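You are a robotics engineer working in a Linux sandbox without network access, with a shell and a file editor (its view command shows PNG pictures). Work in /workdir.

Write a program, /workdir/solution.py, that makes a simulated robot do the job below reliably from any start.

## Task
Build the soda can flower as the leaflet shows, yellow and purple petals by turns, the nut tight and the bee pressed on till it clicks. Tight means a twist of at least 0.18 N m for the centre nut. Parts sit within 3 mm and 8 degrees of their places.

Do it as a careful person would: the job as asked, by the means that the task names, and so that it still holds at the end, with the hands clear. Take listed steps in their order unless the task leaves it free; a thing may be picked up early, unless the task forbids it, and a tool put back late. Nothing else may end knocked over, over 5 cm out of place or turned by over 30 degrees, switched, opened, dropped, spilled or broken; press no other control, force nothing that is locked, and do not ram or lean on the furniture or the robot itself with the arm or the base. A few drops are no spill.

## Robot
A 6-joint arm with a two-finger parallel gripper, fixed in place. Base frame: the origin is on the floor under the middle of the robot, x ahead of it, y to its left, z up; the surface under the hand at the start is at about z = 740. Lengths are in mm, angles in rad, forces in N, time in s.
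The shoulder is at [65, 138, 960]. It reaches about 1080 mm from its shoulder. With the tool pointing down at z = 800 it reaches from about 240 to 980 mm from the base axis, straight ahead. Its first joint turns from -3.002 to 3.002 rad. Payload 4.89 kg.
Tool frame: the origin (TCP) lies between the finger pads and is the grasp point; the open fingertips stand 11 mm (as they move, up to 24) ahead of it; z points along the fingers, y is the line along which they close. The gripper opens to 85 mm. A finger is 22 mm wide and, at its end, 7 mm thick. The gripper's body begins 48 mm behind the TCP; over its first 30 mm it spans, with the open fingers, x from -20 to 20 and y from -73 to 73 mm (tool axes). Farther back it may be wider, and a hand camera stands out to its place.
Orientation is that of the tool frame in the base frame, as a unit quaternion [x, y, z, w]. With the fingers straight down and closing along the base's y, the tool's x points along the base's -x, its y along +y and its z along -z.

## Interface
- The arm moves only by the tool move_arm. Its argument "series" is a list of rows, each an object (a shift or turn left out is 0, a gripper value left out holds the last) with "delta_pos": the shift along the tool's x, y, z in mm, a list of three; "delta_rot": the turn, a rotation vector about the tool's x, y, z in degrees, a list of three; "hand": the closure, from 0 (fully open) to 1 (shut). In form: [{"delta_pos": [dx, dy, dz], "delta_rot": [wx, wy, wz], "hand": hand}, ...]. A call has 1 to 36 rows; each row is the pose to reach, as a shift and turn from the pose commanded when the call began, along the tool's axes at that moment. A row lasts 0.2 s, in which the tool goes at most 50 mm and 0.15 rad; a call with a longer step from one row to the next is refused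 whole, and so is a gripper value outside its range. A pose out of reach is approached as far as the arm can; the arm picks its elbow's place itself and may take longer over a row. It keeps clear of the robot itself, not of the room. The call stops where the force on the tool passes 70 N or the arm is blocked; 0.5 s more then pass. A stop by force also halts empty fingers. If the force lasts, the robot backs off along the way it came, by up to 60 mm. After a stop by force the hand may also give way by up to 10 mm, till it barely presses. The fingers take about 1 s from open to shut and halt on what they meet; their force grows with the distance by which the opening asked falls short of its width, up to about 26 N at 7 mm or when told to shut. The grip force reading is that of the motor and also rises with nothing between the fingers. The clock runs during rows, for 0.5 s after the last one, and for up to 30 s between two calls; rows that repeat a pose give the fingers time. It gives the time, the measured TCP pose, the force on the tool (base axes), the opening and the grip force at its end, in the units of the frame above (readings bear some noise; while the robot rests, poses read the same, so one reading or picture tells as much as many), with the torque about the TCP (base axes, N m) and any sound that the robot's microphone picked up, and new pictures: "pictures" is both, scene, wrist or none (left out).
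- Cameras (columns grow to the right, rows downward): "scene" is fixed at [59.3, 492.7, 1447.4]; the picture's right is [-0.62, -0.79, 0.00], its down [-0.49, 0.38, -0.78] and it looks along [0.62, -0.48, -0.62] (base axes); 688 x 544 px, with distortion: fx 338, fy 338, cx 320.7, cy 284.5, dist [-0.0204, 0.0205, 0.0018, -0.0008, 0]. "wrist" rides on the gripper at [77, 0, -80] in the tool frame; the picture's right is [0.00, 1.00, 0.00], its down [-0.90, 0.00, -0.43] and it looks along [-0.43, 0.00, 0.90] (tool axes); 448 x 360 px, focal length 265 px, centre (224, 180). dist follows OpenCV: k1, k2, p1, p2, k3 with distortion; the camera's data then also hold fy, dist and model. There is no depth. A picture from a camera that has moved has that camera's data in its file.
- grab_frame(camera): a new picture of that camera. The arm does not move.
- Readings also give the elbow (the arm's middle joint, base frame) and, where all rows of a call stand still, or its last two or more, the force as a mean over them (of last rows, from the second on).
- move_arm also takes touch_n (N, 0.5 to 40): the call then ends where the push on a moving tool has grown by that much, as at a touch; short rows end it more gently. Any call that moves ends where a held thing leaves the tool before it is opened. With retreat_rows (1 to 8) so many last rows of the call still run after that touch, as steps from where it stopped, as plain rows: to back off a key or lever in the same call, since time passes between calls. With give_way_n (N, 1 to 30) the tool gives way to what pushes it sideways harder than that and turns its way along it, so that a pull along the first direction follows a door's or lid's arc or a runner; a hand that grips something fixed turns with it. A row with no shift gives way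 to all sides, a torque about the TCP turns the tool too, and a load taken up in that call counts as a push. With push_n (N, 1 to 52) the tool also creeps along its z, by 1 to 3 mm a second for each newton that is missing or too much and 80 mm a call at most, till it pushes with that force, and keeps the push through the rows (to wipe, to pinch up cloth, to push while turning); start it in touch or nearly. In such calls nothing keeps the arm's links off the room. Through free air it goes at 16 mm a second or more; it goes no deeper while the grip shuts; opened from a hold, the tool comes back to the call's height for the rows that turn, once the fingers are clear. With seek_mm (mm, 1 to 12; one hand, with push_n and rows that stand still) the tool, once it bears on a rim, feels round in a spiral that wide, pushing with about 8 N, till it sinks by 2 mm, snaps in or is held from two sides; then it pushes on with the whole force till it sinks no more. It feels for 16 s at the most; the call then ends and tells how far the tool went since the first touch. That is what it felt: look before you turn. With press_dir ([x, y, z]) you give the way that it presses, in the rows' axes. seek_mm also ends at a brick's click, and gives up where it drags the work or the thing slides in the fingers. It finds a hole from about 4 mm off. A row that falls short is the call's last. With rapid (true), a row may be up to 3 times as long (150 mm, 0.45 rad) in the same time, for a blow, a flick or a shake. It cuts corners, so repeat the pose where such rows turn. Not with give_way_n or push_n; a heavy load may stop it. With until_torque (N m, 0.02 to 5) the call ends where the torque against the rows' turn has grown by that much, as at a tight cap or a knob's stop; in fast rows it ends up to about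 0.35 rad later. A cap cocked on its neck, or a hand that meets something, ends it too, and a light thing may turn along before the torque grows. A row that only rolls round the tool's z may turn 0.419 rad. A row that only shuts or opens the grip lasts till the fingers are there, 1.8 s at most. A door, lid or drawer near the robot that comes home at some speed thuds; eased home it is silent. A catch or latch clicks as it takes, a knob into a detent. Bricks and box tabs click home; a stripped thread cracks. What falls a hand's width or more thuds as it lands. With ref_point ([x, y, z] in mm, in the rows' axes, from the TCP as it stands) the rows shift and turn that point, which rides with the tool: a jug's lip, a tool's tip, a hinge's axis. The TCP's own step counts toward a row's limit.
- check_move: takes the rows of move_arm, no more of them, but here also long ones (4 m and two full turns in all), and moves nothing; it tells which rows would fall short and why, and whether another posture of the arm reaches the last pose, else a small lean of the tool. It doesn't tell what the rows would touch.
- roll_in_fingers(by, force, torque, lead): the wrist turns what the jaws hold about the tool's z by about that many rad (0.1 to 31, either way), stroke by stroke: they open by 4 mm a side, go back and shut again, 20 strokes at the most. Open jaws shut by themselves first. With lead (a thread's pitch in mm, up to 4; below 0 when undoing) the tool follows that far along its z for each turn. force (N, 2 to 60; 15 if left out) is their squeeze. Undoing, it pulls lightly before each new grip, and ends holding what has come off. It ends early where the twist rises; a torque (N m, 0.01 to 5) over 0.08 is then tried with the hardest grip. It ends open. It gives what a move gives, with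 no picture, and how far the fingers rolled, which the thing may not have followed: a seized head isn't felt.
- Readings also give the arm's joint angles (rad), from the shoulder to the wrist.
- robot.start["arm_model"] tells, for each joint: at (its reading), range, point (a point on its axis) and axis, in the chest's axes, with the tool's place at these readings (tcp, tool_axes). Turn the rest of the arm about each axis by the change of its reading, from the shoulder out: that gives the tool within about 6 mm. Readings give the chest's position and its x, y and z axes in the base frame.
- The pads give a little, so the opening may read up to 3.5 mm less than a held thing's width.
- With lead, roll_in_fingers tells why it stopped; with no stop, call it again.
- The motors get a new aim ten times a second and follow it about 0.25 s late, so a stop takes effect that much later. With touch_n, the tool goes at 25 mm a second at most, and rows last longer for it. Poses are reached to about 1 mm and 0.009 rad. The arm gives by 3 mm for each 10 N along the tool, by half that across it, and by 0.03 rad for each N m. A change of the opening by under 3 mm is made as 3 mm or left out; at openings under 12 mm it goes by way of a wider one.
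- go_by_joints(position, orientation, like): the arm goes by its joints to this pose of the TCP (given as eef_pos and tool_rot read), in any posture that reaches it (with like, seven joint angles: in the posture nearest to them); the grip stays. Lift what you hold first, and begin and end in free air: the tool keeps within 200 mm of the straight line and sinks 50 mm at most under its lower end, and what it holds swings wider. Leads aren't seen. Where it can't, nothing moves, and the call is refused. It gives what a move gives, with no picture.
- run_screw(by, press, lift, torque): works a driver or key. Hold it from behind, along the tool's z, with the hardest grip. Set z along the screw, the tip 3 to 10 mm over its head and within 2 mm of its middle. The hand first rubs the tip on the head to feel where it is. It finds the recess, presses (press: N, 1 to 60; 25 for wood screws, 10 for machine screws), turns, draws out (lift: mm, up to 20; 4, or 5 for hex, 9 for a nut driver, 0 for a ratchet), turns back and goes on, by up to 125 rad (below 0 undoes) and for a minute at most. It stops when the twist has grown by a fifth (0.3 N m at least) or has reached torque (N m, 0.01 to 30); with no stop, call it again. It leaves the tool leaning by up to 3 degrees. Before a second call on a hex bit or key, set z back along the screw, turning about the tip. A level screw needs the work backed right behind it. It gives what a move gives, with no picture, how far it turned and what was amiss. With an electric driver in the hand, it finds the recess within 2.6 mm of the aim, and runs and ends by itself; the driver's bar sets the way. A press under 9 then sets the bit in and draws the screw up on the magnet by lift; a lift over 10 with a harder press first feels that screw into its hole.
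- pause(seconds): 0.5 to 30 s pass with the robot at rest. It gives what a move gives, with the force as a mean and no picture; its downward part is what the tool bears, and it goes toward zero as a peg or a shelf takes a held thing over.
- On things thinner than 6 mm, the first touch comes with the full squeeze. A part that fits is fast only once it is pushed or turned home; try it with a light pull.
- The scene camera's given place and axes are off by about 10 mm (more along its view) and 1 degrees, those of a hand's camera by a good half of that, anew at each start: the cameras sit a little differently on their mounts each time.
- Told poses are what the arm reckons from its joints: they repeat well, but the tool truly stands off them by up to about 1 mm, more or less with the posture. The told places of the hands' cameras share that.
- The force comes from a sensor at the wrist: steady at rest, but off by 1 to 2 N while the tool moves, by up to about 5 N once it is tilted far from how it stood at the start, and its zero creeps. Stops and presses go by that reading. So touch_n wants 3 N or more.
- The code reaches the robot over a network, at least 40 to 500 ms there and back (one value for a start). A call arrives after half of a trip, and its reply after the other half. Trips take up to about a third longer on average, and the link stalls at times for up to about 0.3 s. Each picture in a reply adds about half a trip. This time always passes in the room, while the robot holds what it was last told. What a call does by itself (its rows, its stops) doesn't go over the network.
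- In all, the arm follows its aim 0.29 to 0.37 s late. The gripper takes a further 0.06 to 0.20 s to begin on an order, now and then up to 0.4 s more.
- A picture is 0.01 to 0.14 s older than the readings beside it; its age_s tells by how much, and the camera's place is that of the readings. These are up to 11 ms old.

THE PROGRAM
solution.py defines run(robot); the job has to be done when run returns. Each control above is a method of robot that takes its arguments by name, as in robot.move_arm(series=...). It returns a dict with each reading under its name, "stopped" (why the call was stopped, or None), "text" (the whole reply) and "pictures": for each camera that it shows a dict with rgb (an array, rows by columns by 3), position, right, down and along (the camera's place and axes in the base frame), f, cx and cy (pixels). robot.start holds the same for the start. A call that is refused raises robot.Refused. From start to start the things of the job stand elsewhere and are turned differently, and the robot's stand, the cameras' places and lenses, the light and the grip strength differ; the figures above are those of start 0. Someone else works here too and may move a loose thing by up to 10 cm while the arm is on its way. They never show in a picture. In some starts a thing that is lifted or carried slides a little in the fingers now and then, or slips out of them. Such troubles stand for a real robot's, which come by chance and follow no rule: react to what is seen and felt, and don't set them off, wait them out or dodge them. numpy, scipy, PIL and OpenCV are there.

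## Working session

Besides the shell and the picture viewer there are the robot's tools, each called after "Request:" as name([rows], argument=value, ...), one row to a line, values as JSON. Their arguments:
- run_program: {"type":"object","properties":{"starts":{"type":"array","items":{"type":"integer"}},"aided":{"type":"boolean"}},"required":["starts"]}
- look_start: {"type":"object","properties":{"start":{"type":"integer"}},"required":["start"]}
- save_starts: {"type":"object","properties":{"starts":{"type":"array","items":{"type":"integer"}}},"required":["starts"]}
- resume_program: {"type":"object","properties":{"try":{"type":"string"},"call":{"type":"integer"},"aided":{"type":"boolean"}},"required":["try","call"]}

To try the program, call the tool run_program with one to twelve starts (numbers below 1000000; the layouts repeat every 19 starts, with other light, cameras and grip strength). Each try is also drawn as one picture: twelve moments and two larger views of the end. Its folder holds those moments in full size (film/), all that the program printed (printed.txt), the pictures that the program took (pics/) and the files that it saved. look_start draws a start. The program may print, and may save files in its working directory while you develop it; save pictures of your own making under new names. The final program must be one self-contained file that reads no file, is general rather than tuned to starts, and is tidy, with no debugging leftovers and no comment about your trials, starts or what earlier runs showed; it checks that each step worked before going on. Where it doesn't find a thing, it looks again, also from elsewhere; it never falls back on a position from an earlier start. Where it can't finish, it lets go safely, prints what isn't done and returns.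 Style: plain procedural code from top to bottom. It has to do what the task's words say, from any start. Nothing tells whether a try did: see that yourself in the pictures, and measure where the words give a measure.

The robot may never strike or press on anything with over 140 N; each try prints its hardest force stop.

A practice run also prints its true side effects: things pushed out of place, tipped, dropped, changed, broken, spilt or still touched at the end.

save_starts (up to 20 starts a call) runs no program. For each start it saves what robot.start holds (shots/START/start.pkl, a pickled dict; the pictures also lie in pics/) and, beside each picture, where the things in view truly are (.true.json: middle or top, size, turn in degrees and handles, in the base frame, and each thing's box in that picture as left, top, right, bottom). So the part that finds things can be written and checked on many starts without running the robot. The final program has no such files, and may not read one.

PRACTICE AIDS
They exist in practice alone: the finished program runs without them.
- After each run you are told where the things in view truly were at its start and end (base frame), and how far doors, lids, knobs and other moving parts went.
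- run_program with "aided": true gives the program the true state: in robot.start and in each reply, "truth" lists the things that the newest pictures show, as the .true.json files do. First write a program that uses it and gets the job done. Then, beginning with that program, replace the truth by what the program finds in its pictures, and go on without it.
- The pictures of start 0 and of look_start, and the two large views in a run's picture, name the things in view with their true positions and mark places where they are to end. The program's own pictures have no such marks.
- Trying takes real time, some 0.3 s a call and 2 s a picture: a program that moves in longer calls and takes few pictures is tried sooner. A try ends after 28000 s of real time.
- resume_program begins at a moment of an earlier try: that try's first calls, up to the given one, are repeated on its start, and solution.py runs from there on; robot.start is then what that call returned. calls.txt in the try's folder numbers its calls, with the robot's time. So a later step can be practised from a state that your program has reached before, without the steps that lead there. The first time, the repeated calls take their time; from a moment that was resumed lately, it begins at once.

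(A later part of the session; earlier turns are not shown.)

```bash
cd /workdir && cat src/70_actions.py
```

```text
# ---------------------------------------------------------------- looking

SURVEY = ([(410, y, -12) for y in (280, 80, -120, -320, -520)] + [(570, y, -12) for y in (-520, -320, -120, 80, 280)]
          + [(690, 280, 3), (700, 80, 3), (700, -120, 3), (690, -320, 3), (660, -520, 8)])
EDGES = ([(270, y, 0.3) for y in (320, 110, -100, -310, -520)] + [(480, -700, -0.3), (760, -680, -0.7)]
         + [(1000, y, -0.7) for y in (-420, -120, 180)] + [(760, 420, -0.4), (480, 420, -0.2)])


def go(pose, gap=None, look=False):
    """Travels to the pose; gives the view from there if asked for."""
    if not travel(pose, gap, look):
        raise Setback("the arm found no way through")
    return take_view(state.reply) if look else None


def look_from(target, towards_eye, distance, gap=85):
    pose = viewpoint(target, towards_eye, distance, gap)
    return [take_view(state.reply)] if pose and travel(pose, gap, look=True) else []


def rise():
    """Draws the hand back and up, clear of all that is on the table."""
    move(backed(state.aim, 30), step=15)
    if not travel(within_reach((state.aim[0], downward(lean_and_yaw(*state.aim)[1])), 1060)):
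        move(within_reach(state.aim, 1060), step=20)


def look_round():
    """Takes pictures of the whole table from above."""
    rise()
    replies = []
    for x, y, pitch in SURVEY:
        R = downward(0, pitch)
        if move((np.array([x, y, 1130.0]) - R @ CAMERA_AT, R), gap=85, look=True):
            replies.append(state.reply)
    if state.tint is None:
        state.tint = table_tint([reply["pictures"]["wrist"]["rgb"] for reply in replies[:10]])
    return [take_view(reply) for reply in replies]


def flower_spheres():
    return np.vstack([np.zeros((0, 4))] + [spheres_of(kind, shifted(pose, state.stand)) for kind, pose in state.built.values()])


def blank_out(view):
    """Marks as hidden what the flower covers in the view."""
    for sphere in flower_spheres():
        depth = (sphere[:3] - view.eye) @ view.axes[:, 2]
        if depth > 40:
            middle = [int(v) for v in project(view, sphere[:3])]
            cv2.circle(view.labels, middle, int(view.f * (sphere[3] + 5) / depth), HIDDEN, -1)
    return view


def still_needed(kind):
    return NEEDED[kind] - sum(built == kind for built, _ in state.built.values())


def is_missing(kind):
    """Whether a part that could be of this kind is neither built in nor known to lie on the table."""
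    def short_of(kinds):
        return sum(map(still_needed, kinds)) > sum(part.kind in kinds or TUMBLED.get(part.kind) == kinds for part in state.loose)

    return kind != "stand" and short_of(TUMBLED.get(kind, (kind,))) and (kind not in PETALS or short_of(PETALS))


def take_stock(views):
    """Finds the loose parts in the views."""
    for view in views:
        blank_out(view)
    state.loose = [part for kind in NEEDED if kind != "stand" and still_needed(kind) > 0
                   for part in find_parts(kind, views, SHAPES[kind].sure)[:still_needed(kind)]]


def is_new(part):
    return all(apart(a, b) > 16 for other in state.loose
               for a, b in [(part.pose[0], other.pose[0]), (middle_of(part.kind, part.pose), middle_of(other.kind, other.pose))])


def look_closer(views):
    """Looks closely at whatever may be a missing part, upright or fallen over."""
    def candidates(views, least):
        parts = [part for kind in filter(is_missing, SHAPES) for part in find_parts(kind, views, least * SHAPES[kind].sure)]
        return sorted(filter(is_new, parts), key=lambda part: -part.score / SHAPES[part.kind].sure)

    for likely in candidates(views, 0.6)[:8]:
        if is_missing(likely.kind) and is_new(likely):
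            middle, away = middle_of(likely.kind, likely.pose), heading(likely.pose[1][:, 2])
            close = [blank_out(view) for side in (-35, 35) for view in look_from(middle, UP + 0.7 * spoke(away + side), 180)]
            state.loose += [part for part in candidates(close, 1) if apart(middle_of(part.kind, part.pose), middle) < 50][:1]


def complete_stock(views):
    """Searches for the parts that the views did not show: fallen over, at the table's edges or under the flower."""
    look_closer(views)
    if any(map(is_missing, SHAPES)):
        sights = [(np.array([x, y, TABLE_Z]), UP + lean * spoke(heading((x, y))), 370) for x, y, lean in EDGES]
        sights += [(state.stand + 90 * spoke(side), UP + 0.9 * spoke(side), 290) for side in range(30, 360, 60)]
        views = views + [view for sight in sights for view in look_from(*sight)]
        take_stock(views)
        look_closer(views)


def get_bearings():
    """Maps the table, calibrates the camera and finds the stand and the parts."""
    views = look_round()
    for calibrated in (False, True):
        map_table(views)
        stands, hubs = (find_parts(kind, views, 0.3, 4 if calibrated else 1) for kind in ("stand", "hub"))
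        if not stands or not hubs:
            raise Setback("the stand or the hub is not in sight")
        state.stand = level(stands[0].pose[0], TABLE_Z)
        take_stock(views)
        map_obstacles()
        if not calibrated:
            middle = hubs[0].pose[0] + HUB_THICK * UP
            close = [view for side in (-90, 0, 90)
                     for view in look_from(middle, UP - 0.45 * spoke(heading(middle) + side), 190)]
            for _ in range(3):
                used, error = calibrate(close + views_of(middle, views, 5), hubs[0])
            yaws = [heading(view.R[:, 0]) for view in used]
            if len(used) < 4 or error > 0.6 or np.linalg.norm(spoke(np.array(yaws)).mean(0)) > 0.92:
                raise Setback("the camera is not calibrated")
            for view in views:
                place_camera(view, state.mount)
    complete_stock(views)
    map_obstacles()
    state.axis = arm_posture(state.stand + 200 * UP, downward())[0] + 18


def unblocked(outline, pose, spheres):
    """The outline without the points that the spheres hide from the eye."""
    centres = (spheres[:, :3] - pose[0]) @ pose[1]

    def seen(eye):
        points, tangents = outline(eye)
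        offsets = centres - points[:, None]
        along = (offsets * unit(eye - points)[:, None]).sum(2)
        free = ~((along > spheres[:, 3]) & ((offsets ** 2).sum(2) - along ** 2 < spheres[:, 3] ** 2)).any(1)
        return points[free], tangents[free]

    return seen


def in_the_way(view):
    """Spheres round all that may hide a part of the flower in this view."""
    held = [spheres_of(state.load.kind, compose((view.p, view.R), state.load.held))] if state.load else []
    return np.vstack([flower_spheres(), *held])


def track_stand(views):
    """Follows the pot and its stem; tells whether the views show them."""
    guess = state.stand, np.eye(3)
    outline = unblocked(lambda eye: joined(stand_outline(eye), stem_outline(eye)), guess, in_the_way(views[0]))
    share, pose = fit_pose(outline, guess, views, [3, 3, 0.3, 0.01, 0.01, 0.01])
    if share > 0.3:
        state.stand = level(pose[0], TABLE_Z)
    return share > 0.3


def set_hub(pose, colours):
    """Notes where the hub is, and the petals in its slots."""
    state.stand = level(pose[0], TABLE_Z)
    hub = (pose[0][2] - TABLE_Z) * UP, attitude(heading(pose[1][:, 0]))
    state.built = {name: entry for name, entry in state.built.items() if name not in range(10)}
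    state.built["hub"] = "hub", hub
    state.built.update({index: (colour, slot_pose(index, hub)) for index, colour in colours.items()})


def track_hub(views):
    """Follows the hub on the stem, and the petals with it; tells whether the views show it."""
    colours = {index: state.built[index][0] for index in range(10) if index in state.built}
    free = [index for index in range(10) if index not in colours]
    p, R = hub_pose()
    spheres = in_the_way(views[-1])
    spheres = spheres[spheres[:, 2] > p[2] + 9]
    fits = []
    for yaw in (0, -4, 4, -8, 8, -12, 12, -16, 16):
        guess = p, turn([0, 0, yaw]) @ R
        outline = unblocked(lambda eye: hub_outline(eye, free), guess, spheres)
        share, pose = fit_pose(outline, guess, views, [3, 3, 0.8, 0.3, 0.3, 3], reaches=(5, 3, 2, 1.5))
        fits.append((share * slot_match(pose, views), pose))
    score, pose = max(fits, key=lambda fit: fit[0])
    if score > 0.33:
        outline = unblocked(lambda eye: raised_hub_outline(eye, free), pose, spheres)
        _, pose = fit_pose(outline, pose, list(map(without_wood, views)), [1, 1, 0.8, 0.3, 0.3, 1.5], reaches=(2, 1.5, 1.5))
        set_hub(pose, colours)
    return score > 0.33


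def count_petals(views):
    """Reads from the views which slots hold which petals; yellow ones count as the even slots."""
    hub, colours = hub_pose(), {}
    for index in range(10):
        seat = compose(slot_pose(index, hub), (0 * UP, attitude(0, 4)))
        score, colour = max((pose_match(SHAPES[colour].marks[:2], seat, views), colour) for colour in PETALS)
        if score > 0.55:
            colours[index] = colour
    if sum(colour != PETALS[index % 2] for index, colour in colours.items()) > len(colours) / 2:
        hub, colours = (hub[0], hub[1] @ attitude(36)), {(index - 1) % 10: colour for index, colour in colours.items()}
    set_hub(hub, colours)


def track_flower(views):
    return track_hub(views) if "hub" in state.built else track_stand(views)


def stem_top(view):
    """Where the stem's end is, by a view from above and by what stands round it."""
    share, pose = fit_pose(stem_outline, (state.stand, np.eye(3)), [view], [1, 1, 0.01, 0.01, 0.01, 0.01], reaches=(3, 2, 1.5))
    seen = share > 0.55 and apart(pose[0], state.stand) < 2
    return level((pose[0] + state.stand) / 2 if seen else state.stand, STEM_TOP)


def find_flower():
    """Looks for the stand, or the hub once it is on, from two sides."""
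    kind = "hub" if "hub" in state.built else "stand"
    target = level(state.stand, 894 if kind == "hub" else 850)
    towards = heading(state.stand)
    views = [view for side in (-50, 50)
             for view in look_from(target, UP - 0.5 * spoke(towards + side), 190 if kind == "hub" else 250)]
    if not views:
        raise Stuck("the stand cannot be looked at")
    if not track_flower(views):
        guesses = [(state.stand + [x, y, 0], np.eye(3)) for x in range(-120, 121, 6) for y in range(-120, 121, 6)]
        state.stand = search_pose(SHAPES["stand"].marks, guesses, views, [3, 3, 0, 0, 0, 0])[1][0]
        if not track_flower(views):
            raise Setback("the " + kind + " is not where it was")
    if kind == "hub":
        count_petals(views)
    return views


def recheck(part, views):
    """Measures a loose part anew in close views."""
    marks = SHAPES[part.kind].marks
    guesses = part.pose, search_pose(marks, [part.pose], views, spread_of(part.kind, 2.3, 3))[1]
    part.score, part.pose = max((measure_part(part.kind, guess, views) for guess in guesses), key=lambda fit: fit[0])
    if part.score < SHAPES[part.kind].sure * 0.72 or pose_match(marks, part.pose, views[-1:]) < 0.5:
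        raise Setback("the " + part.kind + " is not where it was")


def check_hold(part, view):
    """Measures how the part sits in the fingers, unless an earlier view showed that better and it has not slid since."""
    shape, view = SHAPES[part.kind], in_hand(view)
    if part.kind in PETALS:
        outline, spread, view = held_petal_outline, [0.5, 0.3, 0.4, 0.7, 1.5, 3], without_wood(view)
    else:
        outline, spread = shape.outline, [1.5, 0.3, 0.7, 0.3, 1.5, 3 if shape.period else 0.01]
    (p, R), fits = part.gripped, []
    for slide in (0, 2.5, 4.5, 6.5):
        for yaw in (0, -5, 5, -10, 10) if shape.period and part.kind != "bee" else (0,):
            share, pose = fit_pose(outline, (p + slide * UP, R @ attitude(yaw)), [view], spread)
            fits.append((share - 0.005 * abs(yaw) - 0.08 * (slide > 0) - 0.06 * (pose[0][0] - p[0]) ** 2, share, pose))
    _, share, pose = max(fits, key=lambda fit: fit[0])
    if share > part.clearness or share > 0.6 and np.linalg.norm(pose[0] - part.held[0]) > 1.2:
        part.held, part.clearness = pose, share


# ---------------------------------------------------------------- handling

def grip_pose(part, places):
    grip, _ = choose_grip(part, places)
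    if grip is None:
        raise Setback("the " + part.kind + " cannot be gripped where it lies")
    return grip


def pick_up(part, places=None):
    """Looks closely at the part, grips it and lifts it."""
    shape, views = SHAPES[part.kind], []
    grip = grip_pose(part, places)
    if shape.play or part.kind in TUMBLED:
        side = part.pose[1][:, 1] * np.sign((state.aim[0] - part.pose[0]) @ part.pose[1][:, 1])
        side = spoke(heading(part.pose[1][:, 2]) + 35) if part.kind in TUMBLED else side
        views += look_from(middle_of(part.kind, part.pose), UP + 0.8 * side, 170)
    tool = compose(part.pose, grip)
    wide = 60 if shape.play and clearance(backed(tool, 60), 60, scenery(part)) > 0 else shape.opening
    views.append(go(backed(tool, 60), wide, look=True))
    recheck(part, views)
    grip = grip_pose(part, places)
    go(backed(compose(part.pose, grip), 60), shape.opening)
    state.failed.append(compose(part.pose, grip))
    if not move(backed(compose(part.pose, grip), 22), step=20, look=True):
        raise Setback("the hand met something over the " + part.kind)
    recheck(part, views + [take_view(state.reply)])
    tool = compose(part.pose, grip)
    if not feel(tool) and np.linalg.norm(tool_pose()[0] - tool[0]) > 2:
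        raise Setback("the fingers met something at the " + part.kind)
    gap = set_gap(48 if part.kind == "dome" else 0)
    if abs(gap - shape.width) > 2.5:
        set_gap(shape.opening)
        raise Setback("the fingers missed the " + part.kind)
    state.failed.pop()
    p, R = compose(inverse(tool_pose()), part.pose)
    part.held = part.gripped = p - [0, p[1] - inverse(grip)[0][1], 0], R
    part.clearness = 0.3
    state.loose.remove(part)
    state.load = part
    out = part.pose[1][:, 2] if part.kind in PETALS else UP
    if not (move(shifted(state.aim, 16 * out), step=5) and move(within_reach(state.aim, state.aim[0][2] + 30), step=15)):
        raise Setback("the " + part.kind + " did not come along")


def holding_at(pose):
    """The tool pose that holds the load at this pose."""
    return compose(pose, inverse(state.load.held))


def imbalance(index):
    """How lopsided the hub is loaded with one more petal in this slot."""
    return np.linalg.norm(sum(spoke(36 * slot) for slot in range(10) if slot == index or slot in state.built))


def best_place(places, height, drawback=lambda name: 0.0):
    """Of the named poses the one that the hand reaches with most ease."""
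    spheres = scenery()
    options = []
    for name, pose in places:
        last = arm_posture(*holding_at(shifted(pose, height * UP)))[1]
        options.append((abs(last - arm_posture(*state.aim)[1]) / 30 + abs(last) / 60 + 30 * drawback(name), (name, pose)))
    place, _ = roomiest(options, lambda place: place_room(state.load.kind, holding_at(shifted(place[1], height * UP)), spheres))
    if place is None:
        raise Setback("there is no room to place the " + state.load.kind)
    return place


def let_go(gap, clear):
    """Opens the fingers and draws them straight back."""
    set_gap(gap)
    state.load = None
    return move(backed(state.aim, clear), step=8, look=True)


def put_down():
    """Sets the load on the table, the right way up if the hand can hold it so."""
    part = state.load
    pose = resting_place(part)
    if pose is None:
        raise Stuck("there is no room to set the " + part.kind + " down")
    state.failed.append(pose)
    go(holding_at(shifted(pose, 40 * UP)))
    go(holding_at(shifted(pose, 14 * UP)))
    state.failed.pop()
    feel(holding_at(pose), step=3)
    let_go(SHAPES[part.kind].opening, 40)
    part.pose = shifted(pose, -UP)
    state.loose.append(part)


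def show_load(pose):
    """Holds the load at this pose and measures how it sits in the fingers; gives the view."""
    part = state.load
    go(holding_at(pose))
    run_poses([state.aim], look=True)
    if abs(finger_gap() - SHAPES[part.kind].width) > 2.5:
        raise Setback("the " + part.kind + " has slipped in the fingers")
    view = take_view(state.reply)
    check_hold(part, view)
    return view


def line_up(pose, earlier=()):
    """Holds the load at this pose and measures it and the flower, in this view and the earlier ones."""
    views = [*earlier, show_load(pose)]
    if not track_flower(views):
        raise Setback("the flower is not where it was")
    return views


def hole_miss(hole, goal):
    """How far the held part's hole, at this height in it, is off the goal."""
    error = compose(compose(tool_pose(), state.load.held), (hole * UP, np.eye(3)))[0] - goal
    return error, np.hypot(error[0], error[1]) / 0.25


def thread(part, seat, lowest=892.0):
    """Leads the held part down the stem until it is at its seat, the TCP is at its lowest or it meets something."""
    _, (_, R) = best_place(places_for(part.kind), 0)
    ahead, aside = (unit(level(holding_at((UP, R))[1][:, axis], 0)) for axis in (0, 1))
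    hole = DOME_HOLE if part.kind == "dome" else 0.0
    back = 62 if part.kind in ("leaves", "calyx", "hub") else 40
    for offset in (0 * ahead, 1.2 * ahead, -1.2 * ahead, aside, -aside, 2.4 * ahead, -2.4 * ahead):
        top = stem_top(line_up((level(state.stand, STEM_TOP + 22) - back * ahead, R))[0]) + offset
        move(holding_at((top + 14 * UP, R)))
        height = 2.5 + hover(holding_at((top + (2.5 - hole) * UP, R)), lambda: hole_miss(hole, top + 2.5 * UP))[2]
        feel(shifted(state.aim, -(height + 6) * UP), step=3, force=7)
        if compose(tool_pose(), part.held)[0][2] + hole < STEM_TOP - 4:
            feel(holding_at((level(top, max(TABLE_Z + seat, lowest - part.held[0][2])), R)), force=6)
            return R
        move(holding_at((top + 14 * UP, R)), step=5)
    raise Setback("the " + part.kind + " did not go onto the stem")


def stack_ring(part, name, seat):
    """Slides a spacer, a collar, the hub or the dome down the stem; the fingers stay above the petals' knobs."""
    R = thread(part, seat + 1.5, 933.5 if name == "dome" else 892)
    state.built[name] = part.kind, (seat * UP, R)
    let_go(SHAPES[part.kind].width + (6 if name == "dome" else 12), STEM_TOP + 35 - state.aim[0][2])


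def touch_stem(R):
    """Sets the held petal's tab on the stem's end; gives the TCP's height there."""
    top = level(hub_pose()[0], STEM_TOP)
    move(holding_at((top + 20 * UP, R)), step=20)
    if feel(holding_at((top + 8 * UP, R)), step=3):
        raise Setback("the stem is not where it was")
    heights = []
    for _ in range(2):
        run_poses([shifted(state.aim, -0.8 * UP)] * 2)
        heights.append(tool_pose()[0][2])
    move(shifted(state.aim, 8 * UP), step=4)
    return np.mean(heights)


def tab_offset(view, index, touched):
    """Where the view shows the held tab's end, in the axes of its slot.

    One view does not tell how far off the tab is; the height at which it touched the stem does.
    """
    p, R = guess = hub_pose()
    free, spheres = [slot for slot in range(10) if slot not in state.built], in_the_way(view)
    outline = unblocked(lambda eye: hub_outline(eye, free), guess, spheres[spheres[:, 2] > p[2] + 9])
    share, hub = fit_pose(outline, guess, [view], [2, 2, 0.3, 0.05, 0.05, 3])
    if share < 0.3:
        raise Setback("the flower is not where it was")
    mouth, axes = slot_pose(index, hub)
    sight = compose(compose((view.p, view.R), state.load.held), (TAB_END, np.eye(3)))[0] - view.eye
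    height = mouth[2] + view.p[2] - touched + STEM_OVER_HUB
    return (view.eye + sight * (height - view.eye[2]) / sight[2] - mouth) @ axes


def tab_miss(index, touched):
    """How far the held tab's end is off its place just over the slot."""
    error = tab_offset(take_view(state.reply), index, touched) - TAB_AIM
    return slot_pose(index, hub_pose())[1] @ error, max(abs(error) / (0.18, 0.15, 0.7))


def set_petal(part):
    """Lowers the held petal's tab into a free slot of its colour without touching the hub, which would shake out the others."""
    index, seat = best_place(places_for(part.kind), 0, imbalance)
    for angle in (0, -50, 50, 180):
        pose = shifted(seat, 55 * spoke(36 * index + angle + heading(hub_pose()[1][:, 0])) + 62 * UP)
        if part.clearness < 0.75 and place_room(part.kind, holding_at(pose), scenery()) > 5:
            show_load(pose)
    views, across = [], seat[1][:, 1]
    for shift in (45 * UP + 22 * across, 45 * UP - 22 * across, 62 * UP):
        views = line_up(shifted(slot_pose(index, hub_pose()), shift), views)
    if part.clearness < 0.4 or np.linalg.norm(part.held[0] - part.gripped[0]) > 1.3:
        raise Setback("the " + part.kind + " petal has slid in the fingers")
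    seat = slot_pose(index, hub_pose())
    touched = touch_stem(seat[1])
    p, R = holding_at(shifted(seat, seat[1] @ TAB_AIM))
    move((level(p, touched + 8), R), step=20)
    error = hover((level(p, touched - STEM_OVER_HUB + TAB_AIM[2]), R), lambda: tab_miss(index, touched), look=True)
    seat_petal(part, index, touched, error)


def seat_petal(part, index, touched, error):
    if not sink(TAB_AIM[2] + error[2] - TAB[2] - 0.9, 2.0):
        move(shifted(state.aim, 20 * UP), step=3)
        raise Setback("the " + part.kind + " petal did not go into its slot")
    state.built[index] = part.kind, shifted(slot_pose(index, hub_pose()), -state.stand)
    let_go(18.5, 30)


def screw_nut(part):
    """Runs the nut down the thread until it is tight."""
    thread(part, SEATS["nut"])
    state.built["nut"] = "nut", (SEATS["nut"] * UP, np.eye(3))
    state.load = None
    slide = part.held[0][2] - part.gripped[0][2]
    if slide > 1.5:
        set_gap(36)
        feel(backed(state.aim, -slide), step=2)
    for _ in range(6):
        reply = take_reply(state.robot.roll_in_fingers(by=20, force=20, torque=0.22, lead=1.25))
        if "rose to the torque" in (reply["stopped"] or ""):
            break
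    else:
        raise Stuck("the nut does not get tight")
    move(backed(state.aim, 45), step=10, look=True)


def press_bee(part):
    """Presses the bee's cap onto the stem's end until it clicks."""
    R = thread(part, SEATS["bee"])
    for _ in range(10):
        move(shifted(state.aim, -2 * UP), step=2)
        if "snap" in state.reply["text"] or "click" in state.reply["text"] or abs(state.reply["wrist_force"][2]) > 45:
            break
    state.built["bee"] = "bee", (SEATS["bee"] * UP, R)
    let_go(SHAPES["bee"].opening, 45)
```

```bash
cd /workdir && cat src/80_run.py src/60_plan.py
```

```text
# ---------------------------------------------------------------- the job

def next_step():
    """The name and kind of the first part that the leaflet still asks for."""
    steps = [("hub" if kind == "hub" else kind + str(seat), kind) for kind, seat in STACK]
    steps += [(index, colour) for first, colour in enumerate(PETALS) for index in range(first, 10, 2)]
    steps += [(kind, kind) for kind in SEATS]
    return next((step for step in steps if step[0] not in state.built), None)


def clear_the_way():
    """Moves one part that the finished flower would overhang; tells whether there was one."""
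    for part in state.loose:
        if part.kind in (*PETALS, *SEATS) and apart(part.pose[0], state.stand) < 230 and not getattr(part, "moved", False):
            if choose_grip(part, None, whole_flower())[1] > choose_grip(part)[1] + 14:
                pick_up(part)
                put_down()
                part.moved = True
                return True
    return False


def do_step(name, kind):
    parts = [part for part in state.loose if part.kind == kind]
    if not parts:
        raise Setback("no " + kind + " is in sight")
    places = places_for(kind)
    part = min(parts, key=lambda part: min(choose_grip(part, places)[1], 200) + 0.01 * apart(part.pose[0], state.stand))
    if choose_grip(part, places)[0] is None:
        pick_up(part)
        put_down()
    pick_up(part, places)
    if kind in PETALS:
        set_petal(part)
    elif kind == "nut":
        screw_nut(part)
    elif kind == "bee":
        press_bee(part)
    else:
        stack_ring(part, name, SEATS["dome"] if kind == "dome" else STACK[len(state.built)][1])
    if kind in ("hub", *PETALS):
        find_flower()


def recover():
    """Sets down what is still in the hand and looks at everything afresh."""
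    if state.load and finger_gap() > 8:
        rise()
        put_down()
    state.load = None
    if state.axis is None:
        get_bearings()
    else:
        views = look_round()
        take_stock(views)
        complete_stock(views)
    find_flower()


def build():
    surveys, lost = 0, True
    while next_step():
        try:
            if lost:
                surveys += 1
                recover()
            tumbled = [part for part in state.loose if part.kind in TUMBLED and choose_grip(part)[0]]
            lost = bool(tumbled)
            if tumbled and surveys < 20:
                pick_up(tumbled[0])
                put_down()
            elif state.built or not clear_the_way():
                do_step(*next_step())
        except Setback as setback:
            print("Setback:", setback)
            lost, state.setbacks = True, state.setbacks + [(len(state.built), str(setback))]
            if surveys > 24 or state.setbacks.count(state.setbacks[-1]) > 3:
                raise Stuck(setback)


def run(robot):
    state.robot, state.shoulder = robot, np.array(robot.start["chest position"]) + [60, 0, 0]
    state.mount, state.tint, state.axis, state.stand, state.obstacles = np.zeros(6), None, None, 0 * UP, cKDTree([0 * UP])
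    state.built, state.loose, state.load, state.failed, state.setbacks = {}, [], None, [], []
    take_reply(robot.start)
    try:
        build()
        print("The flower is built.")
    except Stuck as trouble:
        print("Not done from the", next_step()[1], "on:", trouble)
    try:
        if state.load and finger_gap() > 8:
            rise()
            put_down()
        rise()
    except (Stuck, Setback) as trouble:
        print("The hand is not free:", trouble)
# ---------------------------------------------------------------- keeping clear

ROOMY = 10.0


def spheres_of(kind, pose):
    bulk = np.array(SHAPES[kind].bulk, float)
    return np.column_stack([bulk[:, :3] @ pose[1].T + pose[0], bulk[:, 3]])


def footprint(spheres, margin):
    mask = np.zeros(GRID.shape[:2], np.uint8)
    for sphere in spheres:
        cv2.circle(mask, [int(index) for index in cell_of(sphere)[::-1]], round((sphere[3] + margin) / CELL), 1, -1)
    return mask > 0


def scenery(without=None, built=None):
    """Spheres round the stand, what is built on it and the loose parts."""
    things = [("stand", (state.stand, np.eye(3)))]
    things += [(kind, shifted(pose, state.stand)) for kind, pose in (state.built.values() if built is None else built)]
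    things += [(part.kind, part.pose) for part in state.loose if part is not without]
    return np.vstack([spheres_of(kind, pose) for kind, pose in things])


def map_obstacles():
    """Fills racks, leaning leaflets, the wall and all unknown things with points."""
    table = state.table
    solid = table.top & ~table.bare
    rack = morph(solid & table.wood & ~table.big, cv2.MORPH_OPEN, 6)
    for part in state.loose:
        rack &= part.kind in PETALS or ~footprint(spheres_of(part.kind, part.pose), 8 if part.kind in TUMBLED else 14)
    other = solid & ~footprint(scenery(), 14) & ~morph(rack, cv2.MORPH_DILATE, 18)
    near_clutter = morph(table.big & table.wood, cv2.MORPH_DILATE, 150) & ~morph(table.big, cv2.MORPH_DILATE, 18)
    slim = morph(other & near_clutter & morph(table.top, cv2.MORPH_ERODE, 48), cv2.MORPH_OPEN, 6)
    other = morph(other, cv2.MORPH_OPEN, 12) | morph(slim, cv2.MORPH_DILATE, 18)
    paper = other & table.big & (cv2.blur(table.white.astype(np.float32), (9, 9)) > 0.25)
    height = np.where(other, 910.0, np.where(rack, 758.0, 0.0))
    depth = np.zeros(paper.shape[1])
    for row in range(len(paper)):
        depth = (depth + CELL) * other[row]
        height[row] = np.where(paper[row], np.minimum(TABLE_Z + 1.8 * depth, 1020), height[row])
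    wall = np.nonzero(table.bare.any(1))[0].max() + 2
    height[wall:wall + 1] = 1400
    tops = np.column_stack([GRID[height > 0][:, :2], height[height > 0]])
    rim = height - cv2.erode(height, np.ones((3, 3), np.uint8)) > 15
    sides = [GRID[rim & (height > z)] + (z - TABLE_Z) * UP for z in range(750, 1400, 10)]
    state.obstacles = cKDTree(np.vstack([tops, *sides, [(0, 0, 0)]]))


def hand_spheres(gap):
    """Spheres round the hand in the tool frame; the first twelve are the fingertips."""
    half, tip = gap / 2, fingertip(gap)
    spheres = [(x, s * (half + 3.5), tip - z, 3.5) for s in (-1, 1) for x in (-7.5, 0, 7.5) for z in (3.5, 11)]
    for s in (-1, 1):
        spheres += [(x, s * (half + 7), tip - 22, 7) for x in (-5, 5)]
        spheres += [(0, s * (half + 12), tip - 38, 13), (0, s * max(half + 16, 38), -38, 18),
                    (0, s * (40 + 0.15 * gap), -62, 22), (0, s * 18, -68, 22)]
    return np.array(spheres + [(0, 0, z, 42) for z in (-112, -145, -180, -212)] + [(82, 0, -92, 27), (52, 0, -104, 20)])


def clearance(pose, gap, spheres, load=None):
    """Room in mm round hand, wrist and load at a tool pose; below zero where it collides or is out of reach."""
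    p, R = pose
    _, last, spare, links = arm_posture(p, R)
    if spare < 0 or abs(last) > 172:
        return -1000.0
    body = hand_spheres(gap) if load is None else np.vstack([hand_spheres(gap), load])
    centres = np.vstack([p + body[:, :3] @ R.T, links])
    room = np.minimum(state.obstacles.query(centres, distance_upper_bound=120)[0], centres[:, 2] - TABLE_Z)
    room = np.minimum(room, (cdist(centres, spheres[:, :3]) - spheres[:, 3]).min(1)) - np.r_[body[:, 3], [60] * len(links)]
    room[:12] = np.where(room[:12] < 2, 4 * room[:12] + 4, room[:12] + 10)
    return room.min()


def within_reach(pose, z, pull=0.0):
    """The pose lifted to the height z and drawn towards the robot until the arm reaches it."""
    inward = -unit(level(pose[0] - state.shoulder, 0))
    p = level(pose[0], max(z, pose[0][2])) + pull * inward
    for _ in range(25):
        if -np.inf < arm_posture(p, pose[1])[2] < 12:
            p = p + 12 * inward
    return p, pose[1]


def travel(goal, gap=None, look=False):
    """Goes to a tool pose by the first way that has room; tells whether the arm got there."""
    start, spheres = state.aim, scenery()
    width = max(finger_gap(), gap or 0)
    load = spheres_of(state.load.kind, state.load.held) if state.load else None
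    wanted = min(18, clearance(start, width, spheres, load) - 1, clearance(goal, width, spheres, load) - 1)
    ways = [[]] + [[within_reach(start, z, pull), within_reach(goal, z, pull)]
                   for pull in (0, 60, 160) for z in (max(start[0][2], goal[0][2], 880), 1010, 1070)]
    best_room, best_poses = -np.inf, None
    for way in ways:
        corners = [start] + [via for via in way if min(np.linalg.norm(via[0] - end[0]) for end in (start, goal)) > 3] + [goal]
        legs = list(zip(corners, corners[1:]))
        room = min(clearance(pose, width, spheres, load) for leg in legs for pose in poses_between(*leg, step=18))
        if room > best_room:
            best_room, best_poses = room, [pose for leg in legs for pose in poses_between(*leg) + [leg[1]]]
        if room >= wanted:
            break
    return best_room > min(wanted, 0) - 3 and run_poses(best_poses, gap=gap, look=look)


def roomiest(options, room_of):
    """Of (penalty, choice) pairs the choice with the least penalty, counting lack of room as one too."""
    best_cost, best = np.inf, None
    for penalty, choice in sorted(options, key=lambda option: option[0]):
        if penalty >= best_cost:
            break
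        room = room_of(choice)
        if room > 0 and penalty + 3 * max(0.0, ROOMY - room) < best_cost:
            best_cost, best = penalty + 3 * max(0.0, ROOMY - room), choice
    return best, best_cost


def viewpoint(target, towards_eye, distance, gap=85):
    """A free tool pose whose camera looks at the target from about this direction."""
    options = []
    for yaw in range(-180, 180, 20):
        for pitch in (-30, -18, -6, 6, 18):
            R = downward(yaw, pitch)
            back = -R @ CAMERA_AXES[:, 2]
            for extra in (0, 50, 110):
                penalty = angle_between(back, towards_eye) + 0.15 * extra + 0.04 * swing(R, state.aim[1])
                options.append((penalty, (target + (distance + extra) * back - R @ CAMERA_AT, R)))
    spheres = scenery()
    return roomiest(options, lambda pose: clearance(pose, gap, spheres) - 10)[0]


# ---------------------------------------------------------------- the flower's plan

STACK = [("spacer", 52), ("leaves", 68), ("spacer", 80), ("leaves", 96), ("spacer", 108), ("calyx", 124), ("hub", 140)]
SEATS = {"dome": 153.5, "nut": 167.5, "bee": 184.0}


def slot_pose(index, hub):
    return compose(hub, (SLOT_RADIUS * spoke(36 * index) + HUB_THICK * UP, attitude(36 * index)))


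def whole_flower():
    """All parts up to the petals at their places, relative to the stand."""
    stack = [(kind, (z * UP, attitude(state.axis))) for kind, z in STACK]
    return stack + [(PETALS[index % 2], slot_pose(index, stack[-1][1])) for index in range(10)]


def hub_pose():
    return shifted(state.built["hub"][1], state.stand)


def places_for(kind):
    """The poses on the flower that the part may take now, each with its name."""
    if kind in PETALS:
        return [(index, slot_pose(index, hub_pose())) for index in range(PETALS.index(kind), 10, 2) if index not in state.built]
    yaw = heading(hub_pose()[1][:, 0]) if "hub" in state.built else state.axis
    period = 72 if kind == "bee" else SHAPES[kind].period or 12
    return [(kind, (level(state.stand, STEM_TOP + 5), attitude(yaw + offset))) for offset in range(0, 360, period)]


def grips_for(part, to_place):
    """Tool poses in the part's frame by which it can be taken, each with a penalty.

    Between its neighbours on the hub a petal has room only with the fingers in line with its blade.
    """
    shape = SHAPES[part.kind]
    tip = fingertip(shape.width)
    if part.kind in PETALS:
        yaws = [(side + offset, abs(offset) / 2) for side in (90, 270) for offset in (0, -12, 12)]
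        yaws = yaws if to_place else [(yaw, 0) for yaw in range(0, 360, 15)]
    elif part.kind == "leaves":
        yaws = [(side + offset, abs(offset) / 3) for side in (0, 180) for offset in (0, -15, 15, -30, 30)]
    elif part.kind == "bee":
        yaws = [(0, 0), (180, 0)]
    else:
        yaws = [(yaw, 0) for yaw in range(0, 360, 12)]
    grips = []
    for pitch in (0, -10, 10, -20, 20):
        point = (shape.tips + max(0.0, 11 * np.sin(np.radians(abs(pitch))) - 1)) * UP
        for yaw, penalty in yaws:
            R = downward(yaw, pitch)
            grips.append((penalty + abs(pitch) * (1.0 if part.kind in PETALS else 2.5), (point - tip * R[:, 2], R)))
    return grips


def turning_grips(part):
    """Like grips_for, for a tumbled part; the camera has to be on the side that comes up."""
    shape, grips = SHAPES[part.kind], []
    for back, edge in shape.turns:
        up = unit(part.pose[1][2] - (part.pose[1][2] @ back) * back)
        for rank, lean in enumerate(np.radians(shape.leans)):
            z, wide = -np.cos(lean) * up - np.sin(lean) * back, np.cos(lean) * back - np.sin(lean) * up
            point = edge * back + (shape.tips + 22 * np.sin(lean)) * up + 11 * wide
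            grips += [(3 * rank + 40 * (1 - s), (point - fingertip(shape.width) * z, np.column_stack([s * wide, np.cross(z, s * wide), z])))
                      for s in (-1, 1)]
    return grips


def failures_near(pose, distance):
    return sum(np.linalg.norm(pose[0] - tried[0]) < distance and swing(pose[1], tried[1]) < 25 for tried in state.failed)


def grip_room(part, grip, spheres):
    tool = compose(part.pose, grip)
    return min(clearance(backed(tool, distance), SHAPES[part.kind].opening, spheres) for distance in (0, 15, 35, 60))


def place_room(kind, tool, spheres):
    gap = SHAPES[kind].opening if kind in (*PETALS, *TUMBLED) else SHAPES[kind].width
    return min(clearance(shifted(tool, height * UP), gap, spheres) for height in (1, 30))


def choose_grip(part, places=None, built=None):
    """The best grip that has room on the table and, if places are given, at one of them; and its cost."""
    spheres = scenery(part, built)

    def room_of(grip):
        room = grip_room(part, grip, spheres)
        if room > 0 and places and not any(place_room(part.kind, compose(pose, grip), spheres) > 0 for _, pose in places):
            return -1.0
        return room

    def awkwardness(grip):
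        tool = compose(part.pose, grip)
        return abs(arm_posture(*tool)[1]) / 60 + 15 * failures_near(tool, 15)

    grips = turning_grips(part) if part.kind in TUMBLED else grips_for(part, bool(places))
    return roomiest([(penalty + awkwardness(grip), grip) for penalty, grip in grips], room_of)


def free_spots():
    """Bare places on the table, each with a penalty for being far off, cramped or near the flower."""
    bare = state.table.bare & ~footprint(scenery(), 0)
    room = cv2.distanceTransform(np.pad(bare, 1).astype(np.uint8), cv2.DIST_L2, 5)[1:-1, 1:-1] * CELL
    excess = (np.maximum(0, 105 - room) + np.maximum(0, 290 - np.linalg.norm(GRID - state.stand, axis=2))
              + np.maximum(0, abs(np.hypot(GRID[..., 0], GRID[..., 1]) - 600) - 200))
    cost = np.where(room > 45, np.linalg.norm(GRID - state.aim[0], axis=2) / 25 + excess / 2, np.inf)[::7, ::7].ravel()
    return [(cost[index], GRID[::7, ::7].reshape(-1, 3)[index]) for index in np.argsort(cost)[:50] if cost[index] < np.inf]


def resting_place(part):
    """The best pose in which to set the held part on the table, such that it is easy to take again."""
    shape, spots, spheres, options = SHAPES[part.kind], free_spots(), scenery(), []
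    tips = np.array([(x, s * (shape.opening / 2 + 7), fingertip(shape.width)) for x in (-11, 11) for s in (-1, 1)])
    hull = np.vstack([shape.hull, (tips - part.held[0]) @ part.held[1]])
    for penalty, pitch, roll in shape.downs:
        for yaw in range(0, 360, 20):
            R = attitude(yaw, pitch, roll)
            facing = heading(R[:, 0] if abs(R[2, 2]) > 0.7 else -R[:, 2])
            foot = level(-R @ (shape.hull.mean(0)), 1 - (hull @ R[2]).min())
            if (R @ part.held[1].T)[2, 2] < -0.1:
                options += [(penalty + cost + abs(wrap(facing - heading(spot))) / 20, (spot + foot, R)) for cost, spot in spots]
    return roomiest(options, lambda pose: -1 if failures_near(pose, 120) else place_room(part.kind, compose(pose, inverse(part.held)), spheres))[0]
```

```bash
cd /workdir && cat src/30_vision.py src/50_survey.py
```

```text
# ---------------------------------------------------------------- pictures

# Colours as (log red/green, log blue/green, log green), each relative to the table top.
PALETTE = {
    "table": [(0.0, 0.0, 0.1), (0.0, -0.01, -0.35), (0.01, -0.01, -0.8)],
    "white": [(0.11, 0.11, 0.3)],
    "grey": [(0.125, 0.08, -0.15), (0.12, 0.08, -0.5)],
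    "wood": [(0.25, -0.17, 0.15), (0.17, -0.06, 0.25), (0.31, -0.33, -0.3), (0.2, -0.42, -0.45)],
    "yellow": [(0.2, -1.2, -0.1), (0.13, -0.62, 0.25)],
    "green": [(-0.62, -0.46, -0.2), (-0.4, -0.25, -0.9), (-0.3, -0.27, 0.0)],
    "purple": [(0.45, 0.65, -0.85), (0.3, 0.42, 0.0)],
    "brown": [(0.35, 0.0, -0.85), (0.25, 0.05, -0.7), (0.26, -0.05, -1.2)],
    "clay": [(0.62, -0.3, -0.2)],
    "black": [(0.12, 0.08, -1.55)],
}
FLAGS = {name: 1 << index for index, name in enumerate([*PALETTE, "dark", "hidden"])}
HIDDEN = FLAGS["hidden"]


def log_colours(rgb):
    red, green, blue = cv2.split(np.log(rgb.astype(np.float32) + 12))
    return cv2.merge([red - green, blue - green, green])


def table_tint(pictures):
    """The commonest greenish tint in the pictures."""
    tints = np.concatenate([log_colours(rgb[:220:4, ::4]).reshape(-1, 3)[:, :2] for rgb in pictures])
    tint = np.median(tints[(tints[:, 0] < 0) & (tints[:, 1] < 0.05)], 0)
    return np.median(tints[np.linalg.norm(tints - tint, axis=1) < 0.06], 0)


def colour_labels(rgb):
    """Flags each pixel with its nearest colour, and as dark where it is darker than all round it."""
    colours = log_colours(cv2.GaussianBlur(rgb, (0, 0), 0.6))
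    colours[..., :2] -= state.tint
    table = np.hypot(colours[..., 0], colours[..., 1]) < 0.06
    colours[..., 2] -= np.percentile(colours[table, 2], 60) if table.sum() > 500 else np.log(170)
    scale = np.float32([1.0, 0.6, 0.25])
    samples = np.float32([sample for name in PALETTE for sample in PALETTE[name]]) * scale
    owner = np.uint16([FLAGS[name] for name in PALETTE for _ in PALETTE[name]])
    nearness = (colours * scale).reshape(-1, 3) @ samples.T - (samples ** 2).sum(1) / 2
    light = cv2.GaussianBlur(rgb.max(2), (0, 0), 0.6)
    dark = light < 0.68 * cv2.morphologyEx(light, cv2.MORPH_CLOSE, disc(13))
    return owner[nearness.argmax(1)].reshape(rgb.shape[:2]) | np.uint16(FLAGS["dark"]) * dark


def take_view(reply):
    """The wrist picture of a reply, with its colour labels and the pose of tool and camera."""
    picture = reply["pictures"]["wrist"]
    told = np.column_stack([picture["right"], picture["down"], picture["along"]])
    view = SimpleNamespace(p=np.array(reply["eef_pos"], float), R=Rotation.from_matrix(told @ CAMERA_AXES.T).as_matrix(),
                           gap=reply["finger_gap"], f=picture["f"], middle=np.array([picture["cx"], picture["cy"]]),
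                           smooth=cv2.GaussianBlur(picture["rgb"].astype(np.float32), (0, 0), 0.7),
                           labels=colour_labels(picture["rgb"]))
    place_camera(view, state.mount)
    half, tip = view.gap / 2, fingertip(view.gap)
    for side in (-1, 1):
        corners = [(x, side * y, z) for x in (-12, 12) for y, z in
                   [(half - 0.7, tip + 1), (half + 8.5, tip + 1), (half + 20, tip - 50), (half - 0.7, tip - 50)]]
        pixels = np.round(project(view, view.p + np.array(corners) @ view.R.T)).astype(np.int32)
        cv2.fillConvexPoly(view.labels, cv2.convexHull(pixels), HIDDEN)
    view.labels[[0, -1]] = view.labels[:, [0, -1]] = HIDDEN
    return view


def place_camera(view, mount):
    """Sets the view's camera by the mount's error: a shift and a turn in the camera's own axes."""
    axes = view.R @ CAMERA_AXES
    view.eye = view.p + view.R @ CAMERA_AT + axes @ mount[:3]
    view.axes = axes @ turn(mount[3:])


def in_hand(view):
    """The view in the tool's frame, for measuring what the fingers hold."""
    return SimpleNamespace(**{**vars(view), "eye": (view.eye - view.p) @ view.R, "axes": view.R.T @ view.axes})


def without_wood(view):
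    """The view with the colour of wood taken out, so that light and shade on wood make no edges."""
    wooden = among(view.labels, "wood")
    wood = unit(np.median(view.smooth[wooden], 0)) if wooden.any() else np.zeros(3)
    return SimpleNamespace(**{**vars(view), "smooth": np.float32(view.smooth - (view.smooth @ wood)[..., None] * wood)})


def project(view, points):
    local = (points - view.eye) @ view.axes
    return view.middle + view.f * local[..., :2] / np.maximum(local[..., 2:], 1.0)


def on_level(view, pixels, z):
    """Where the lines of sight through these pixels meet the height z."""
    rays = np.insert((pixels - view.middle) / view.f, 2, 1.0, axis=-1) @ view.axes.T
    return view.eye + rays * (z - view.eye[2]) / np.minimum(rays[..., 2:], -0.05)


def labels_at(view, points):
    pixels = (project(view, points) + 0.5).astype(np.int32)
    rows, columns = view.labels.shape
    return view.labels[pixels[..., 1].clip(0, rows - 1), pixels[..., 0].clip(0, columns - 1)]


def among(labels, names):
    return labels & sum(FLAGS[name] for name in names.split()) > 0


def disc(radius):
    return cv2.getStructuringElement(cv2.MORPH_ELLIPSE, (2 * radius + 1, 2 * radius + 1))


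def blobs(view, names, z, least, most):
    """Middles of the patches of these colours that cover so many square mm at the height z."""
    mask = cv2.morphologyEx(among(view.labels, names).astype(np.uint8), cv2.MORPH_OPEN, np.ones((2, 2), np.uint8))
    found = []
    for contour in cv2.findContours(mask, cv2.RETR_LIST, cv2.CHAIN_APPROX_SIMPLE)[0]:
        if len(contour) > 2 and cv2.contourArea(contour, oriented=True) < 0:
            rim = on_level(view, cv2.convexHull(contour)[:, 0].astype(float), z)
            moments = cv2.moments(rim[:, :2].astype(np.float32))
            if least < moments["m00"] < most:
                found.append([moments["m10"] / moments["m00"], moments["m01"] / moments["m00"], z])
    return found


# ---------------------------------------------------------------- fitting shapes to pictures

def colour_match(marks, positions, rotations, views):
    """For each pose, how well every group of marked points shows its colours: 0 to 1."""
    score = np.ones(len(positions))
    for points, names in marks:
        world = points @ rotations.transpose(0, 2, 1) + positions[:, None]
        labels = np.concatenate([labels_at(view, world) for view in views], 1)
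        seen = np.maximum((labels != HIDDEN).sum(1), 0.5 * len(points))
        score *= 0.03 + 0.97 * among(labels, names).sum(1) / seen
    return score ** (1 / len(marks))


def pose_match(marks, pose, views):
    return colour_match(marks, pose[0][None], pose[1][None], views)[0]


def search_pose(marks, guesses, views, spread, frame=np.eye(3), tries=160):
    """Random search round the best guess; spread holds three shifts and three turns in the frame's axes."""
    positions, rotations = np.array([g[0] for g in guesses]), np.array([g[1] for g in guesses])
    best = colour_match(marks, positions, rotations, views).argmax()
    p, R = positions[best], rotations[best]
    random = np.random.default_rng(0)
    for share in (1.0, 0.7, 0.45, 0.3, 0.18):
        steps = random.normal(size=(tries, 6)) * spread * share
        steps[0] = 0
        steps = (steps.reshape(-1, 3) @ frame.T).reshape(-1, 6)
        scores = colour_match(marks, p + steps[:, :3], turn(steps[:, 3:]) @ R, views)
        step = steps[scores >= max(np.sort(scores)[-8], scores.max() - 0.04)].mean(0)
        p, R = p + step[:3], turn(step[3:]) @ R
    return pose_match(marks, (p, R), views), (p, R)


def edges_near(view, points, tangents, reach):
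    """The strongest edge within reach pixels across each point: its pixel, normal and weight."""
    pixels = project(view, points)
    normals = unit(project(view, points + 0.1 * tangents) - pixels)[:, ::-1] * [-1, 1]
    steps = np.arange(-reach - 1, reach + 1.01, 0.25)
    grid = (pixels[:, None] + normals[:, None] * steps[:, None]).astype(np.float32)
    profile = cv2.remap(view.smooth, grid[..., 0], grid[..., 1], cv2.INTER_CUBIC)
    slope, steps = np.linalg.norm(profile[:, 8:] - profile[:, :-8], axis=2), steps[4:-4]
    peak = (slope * np.exp(-(steps / reach) ** 2 / 2)).argmax(1)
    strength = slope[np.arange(len(peak)), peak]
    crest = (abs(steps - steps[peak][:, None]) <= 1) * np.maximum(slope - 0.6 * strength[:, None], 0) + 1e-9
    offset = (crest * steps).sum(1) / crest.sum(1)
    weight = np.clip((strength - 8) / 35, 0, 1) * (abs(steps[peak]) < reach)
    return pixels + normals * offset[:, None], normals, weight


def visible_outline(outline, pose, view):
    """Points and tangents of the outline, in the base frame, that the fingers leave in view."""
    p, R = pose
    points, tangents = outline(R.T @ (view.eye - p))
    points, tangents = points @ R.T + p, tangents @ R.T
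    seen = labels_at(view, points) != HIDDEN
    return points[seen], tangents[seen]


def fit_pose(outline, guess, views, spread, frame=np.eye(3), reaches=(4, 3, 2, 1.5)):
    """Fits the outline to the edges in the views; gives the share of it that lies on an edge, and the pose."""
    prior = np.kron(np.eye(2), frame) * spread
    x, pose, share = np.zeros(6), guess, 0.0
    for reach in reaches:
        rows, errors, weights = [], [], []
        for view in views:
            points, tangents = visible_outline(outline, pose, view)
            if len(points):
                pixels, normals, weight = edges_near(view, points, tangents, reach)
                here = project(view, points)
                pull = np.stack([((project(view, points + 0.01 * e) - here) * normals).sum(1) * 100 for e in np.eye(3)], 1)
                rows.append(np.hstack([pull, np.radians(np.cross(points - pose[0], pull))]) @ prior)
                errors.append(((pixels - here) * normals).sum(1))
                weights.append(weight)
        if sum(map(len, rows)) < 12:
            return 0.0, guess
        rows, weights = np.vstack(rows), np.concatenate(weights)
        targets = np.concatenate(errors) + rows @ x
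        for scale in (reach / 2, reach / 3, reach / 4, reach / 4):
            trust = weights / (1 + ((targets - rows @ x) / scale) ** 2)
            x = np.linalg.solve(rows.T * trust @ rows + np.eye(6), rows.T @ (trust * targets))
        step = prior @ x
        pose = guess[0] + step[:3], turn(step[3:]) @ guess[1]
        share = np.mean((abs(targets - rows @ x) < 0.9) & (weights > 0.15))
    return share, pose


# ---------------------------------------------------------------- finding the parts

CELL = 6.0
GRID = np.stack(np.meshgrid(np.arange(180, 1230, CELL), np.arange(-860, 600, CELL), [TABLE_Z], indexing="ij"), -1)[:, :, 0]
NEEDED = {"stand": 1, "hub": 1, "spacer": 3, "leaves": 2, "calyx": 1, "dome": 1, "nut": 1, "bee": 1, "yellow": 5, "purple": 5}
PETALS = ("yellow", "purple")
TUMBLED = {"petal on its side": PETALS, "overturned petal": PETALS, "spacer on its side": ("spacer",)}


def cell_of(point):
    index = np.round((np.asarray(point)[:2] - GRID[0, 0, :2]) / CELL).astype(int)
    return tuple(np.clip(index, 0, np.array(GRID.shape[:2]) - 1))


def morph(mask, operation, radius):
    return cv2.morphologyEx(mask.astype(np.uint8), operation, disc(round(radius / CELL))) > 0


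def map_table(views):
    """Maps where the table is, where it is bare, and where wood, paper or something big stands on it."""
    labels = np.array([labels_at(view, GRID) for view in views])
    seen = np.maximum((labels != HIDDEN).sum(0), 1)
    bare = morph(among(labels, "table").sum(0) > 0.2 * seen, cv2.MORPH_OPEN, 6)
    _, patches, stats, _ = cv2.connectedComponentsWithStats(bare.astype(np.uint8))
    bare = patches == 1 + stats[1:, cv2.CC_STAT_AREA].argmax()
    corners = cv2.boxPoints(cv2.minAreaRect(cv2.findNonZero(bare.astype(np.uint8))))
    top = cv2.fillConvexPoly(np.zeros(bare.shape, np.uint8), np.round(corners).astype(np.int32), 1) > 0
    covered = top & ~morph(bare, cv2.MORPH_OPEN, 12)
    big = morph(morph(covered, cv2.MORPH_OPEN, 80), cv2.MORPH_DILATE, 36) & covered
    wood = sum(among(labels_at(view, GRID + 19 * UP), "wood") for view in views) > 0.55 * seen
    state.table = SimpleNamespace(top=top, bare=bare, big=big, wood=wood, white=among(labels, "white grey").sum(0) > 0.5 * seen)


def views_of(point, views, count):
    """The nearest views that show the point and what is round it."""
    showing = [view for view in views if np.mean(labels_at(view, point + ring(25, 0, 6)) != HIDDEN) > 0.8]
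    return sorted(showing, key=lambda view: np.linalg.norm(view.eye - point))[:count]


def seeds_for(kind, views):
    """Places on the table where patches of the part's colours lie."""
    near_table = morph(state.table.bare, cv2.MORPH_DILATE, 72) & ~state.table.big
    seeds = []
    for names, height, least, most in SHAPES[kind].seeds:
        points = np.array([point for view in views for point in blobs(view, names, TABLE_Z + height, least, most)
                           if near_table[cell_of(point)] and angle_between(view.eye - point, UP) < 50])
        while len(points):
            near = np.linalg.norm(points[:, None] - points, axis=2) < 8 + np.sqrt(least) / 6
            group = near[near.sum(1).argmax()]
            seeds.append(points[group].mean(0))
            points = points[~group]
    return seeds


def middle_of(kind, pose):
    return pose[0] + pose[1] @ SHAPES[kind].middle


def spread_of(kind, shift, twist):
    """How far a loose part may be off a guess: three shifts and three turns."""
    shape = SHAPES[kind]
    return [shift, shift, 0.2 + 0.7 * shift * shape.play, twist * shape.play, twist * shape.play, twist if shape.period else 0]


def search_part(kind, seed, views):
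    """The best match for a part near the seed, from the colours alone."""
    shape = SHAPES[kind]
    turns = [(attitude(yaw, pitch, roll), z) for pitch, roll, z in shape.rests
             for yaw in np.arange(0, shape.period or 1, 3 if kind == "hub" else 12)]
    guesses = [(level(seed, TABLE_Z + z) + shift - R @ shape.middle, R)
               for R, z in turns for shift in [0 * UP, *ring(4.5, 0, 6), *ring(9, 0, 10)]]
    return search_pose(shape.marks, guesses, views, spread_of(kind, 2.8, 5))


def measure_part(kind, pose, views):
    """Fits a loose part to the views; gives how sure the fit is, and the pose."""
    shape = SHAPES[kind]
    share, pose = fit_pose(shape.outline, pose, views, spread_of(kind, 4, 5.5), reaches=(3, 2, 1.5))
    return pose_match(shape.marks, pose, views) ** 2 * (0.5 + 0.5 * share), pose


def find_parts(kind, views, least, count=4):
    """All parts of a kind that the views show, the surest first; each is fitted to so many views."""
    found = []
    for seed in seeds_for(kind, views):
        near = views_of(seed, views, count)
        score, pose = search_part(kind, seed, near) if near else (0, None)
        if score ** 2 > least:
            score, pose = measure_part(kind, pose, near)
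            found.append(SimpleNamespace(kind=kind, score=score, pose=pose))
    parts = []
    for part in sorted(found, key=lambda part: -part.score):
        if part.score > least and all(apart(middle_of(kind, part.pose), middle_of(kind, other.pose)) > 18 for other in parts):
            parts.append(part)
    return parts


# ---------------------------------------------------------------- calibration

def calibrate(views, hub):
    """Finds how the camera really sits on the hand from the hub's slots; gives the views that showed them, and the misfit."""
    def hub_pose(x):
        return hub.pose[0] + [x[6], x[7], 0.0], turn([0, 0, x[8]]) @ hub.pose[1]

    points, tangents = hub_outline(UP)
    sightings = []
    for view in views:
        place_camera(view, state.mount)
        seeds = [hub.pose[0]] + [seed for seed in blobs(view, "wood white", TABLE_Z + 12, 6500, 15000) if apart(seed, hub.pose[0]) < 40]
        score, pose = max((search_part("hub", seed, [view]) for seed in seeds), key=lambda fit: fit[0])
        share, (p, R) = fit_pose(hub_outline, pose, [view], [5, 5, 15, 1, 1, 3], reaches=(4, 2.5, 2, 1.5))
        if score > 0.5 and share > 0.6:
            R = R @ turn([0, 0, -36 * round(heading(hub.pose[1].T @ R[:, 0]) / 36)])
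            pixels, normals, weight = edges_near(view, points @ R.T + p, tangents @ R.T, 1.5)
            sightings.append((view, pixels, normals, weight * (labels_at(view, points @ R.T + p) != HIDDEN)))

    def misfit(x):
        p, R = hub_pose(x)
        errors = [x[:6] / [8, 8, 12, 0.7, 0.7, 0.7]]
        for view, pixels, normals, weight in sightings:
            place_camera(view, x[:6])
            errors.append(((project(view, points @ R.T + p) - pixels) * normals).sum(1) * weight)
        return np.concatenate(errors)

    result = least_squares(misfit, np.r_[state.mount, 0, 0, 0], loss="soft_l1", f_scale=0.5)
    state.mount, hub.pose = result.x[:6], hub_pose(result.x)
    return [sighting[0] for sighting in sightings], np.median(abs(result.fun))
```

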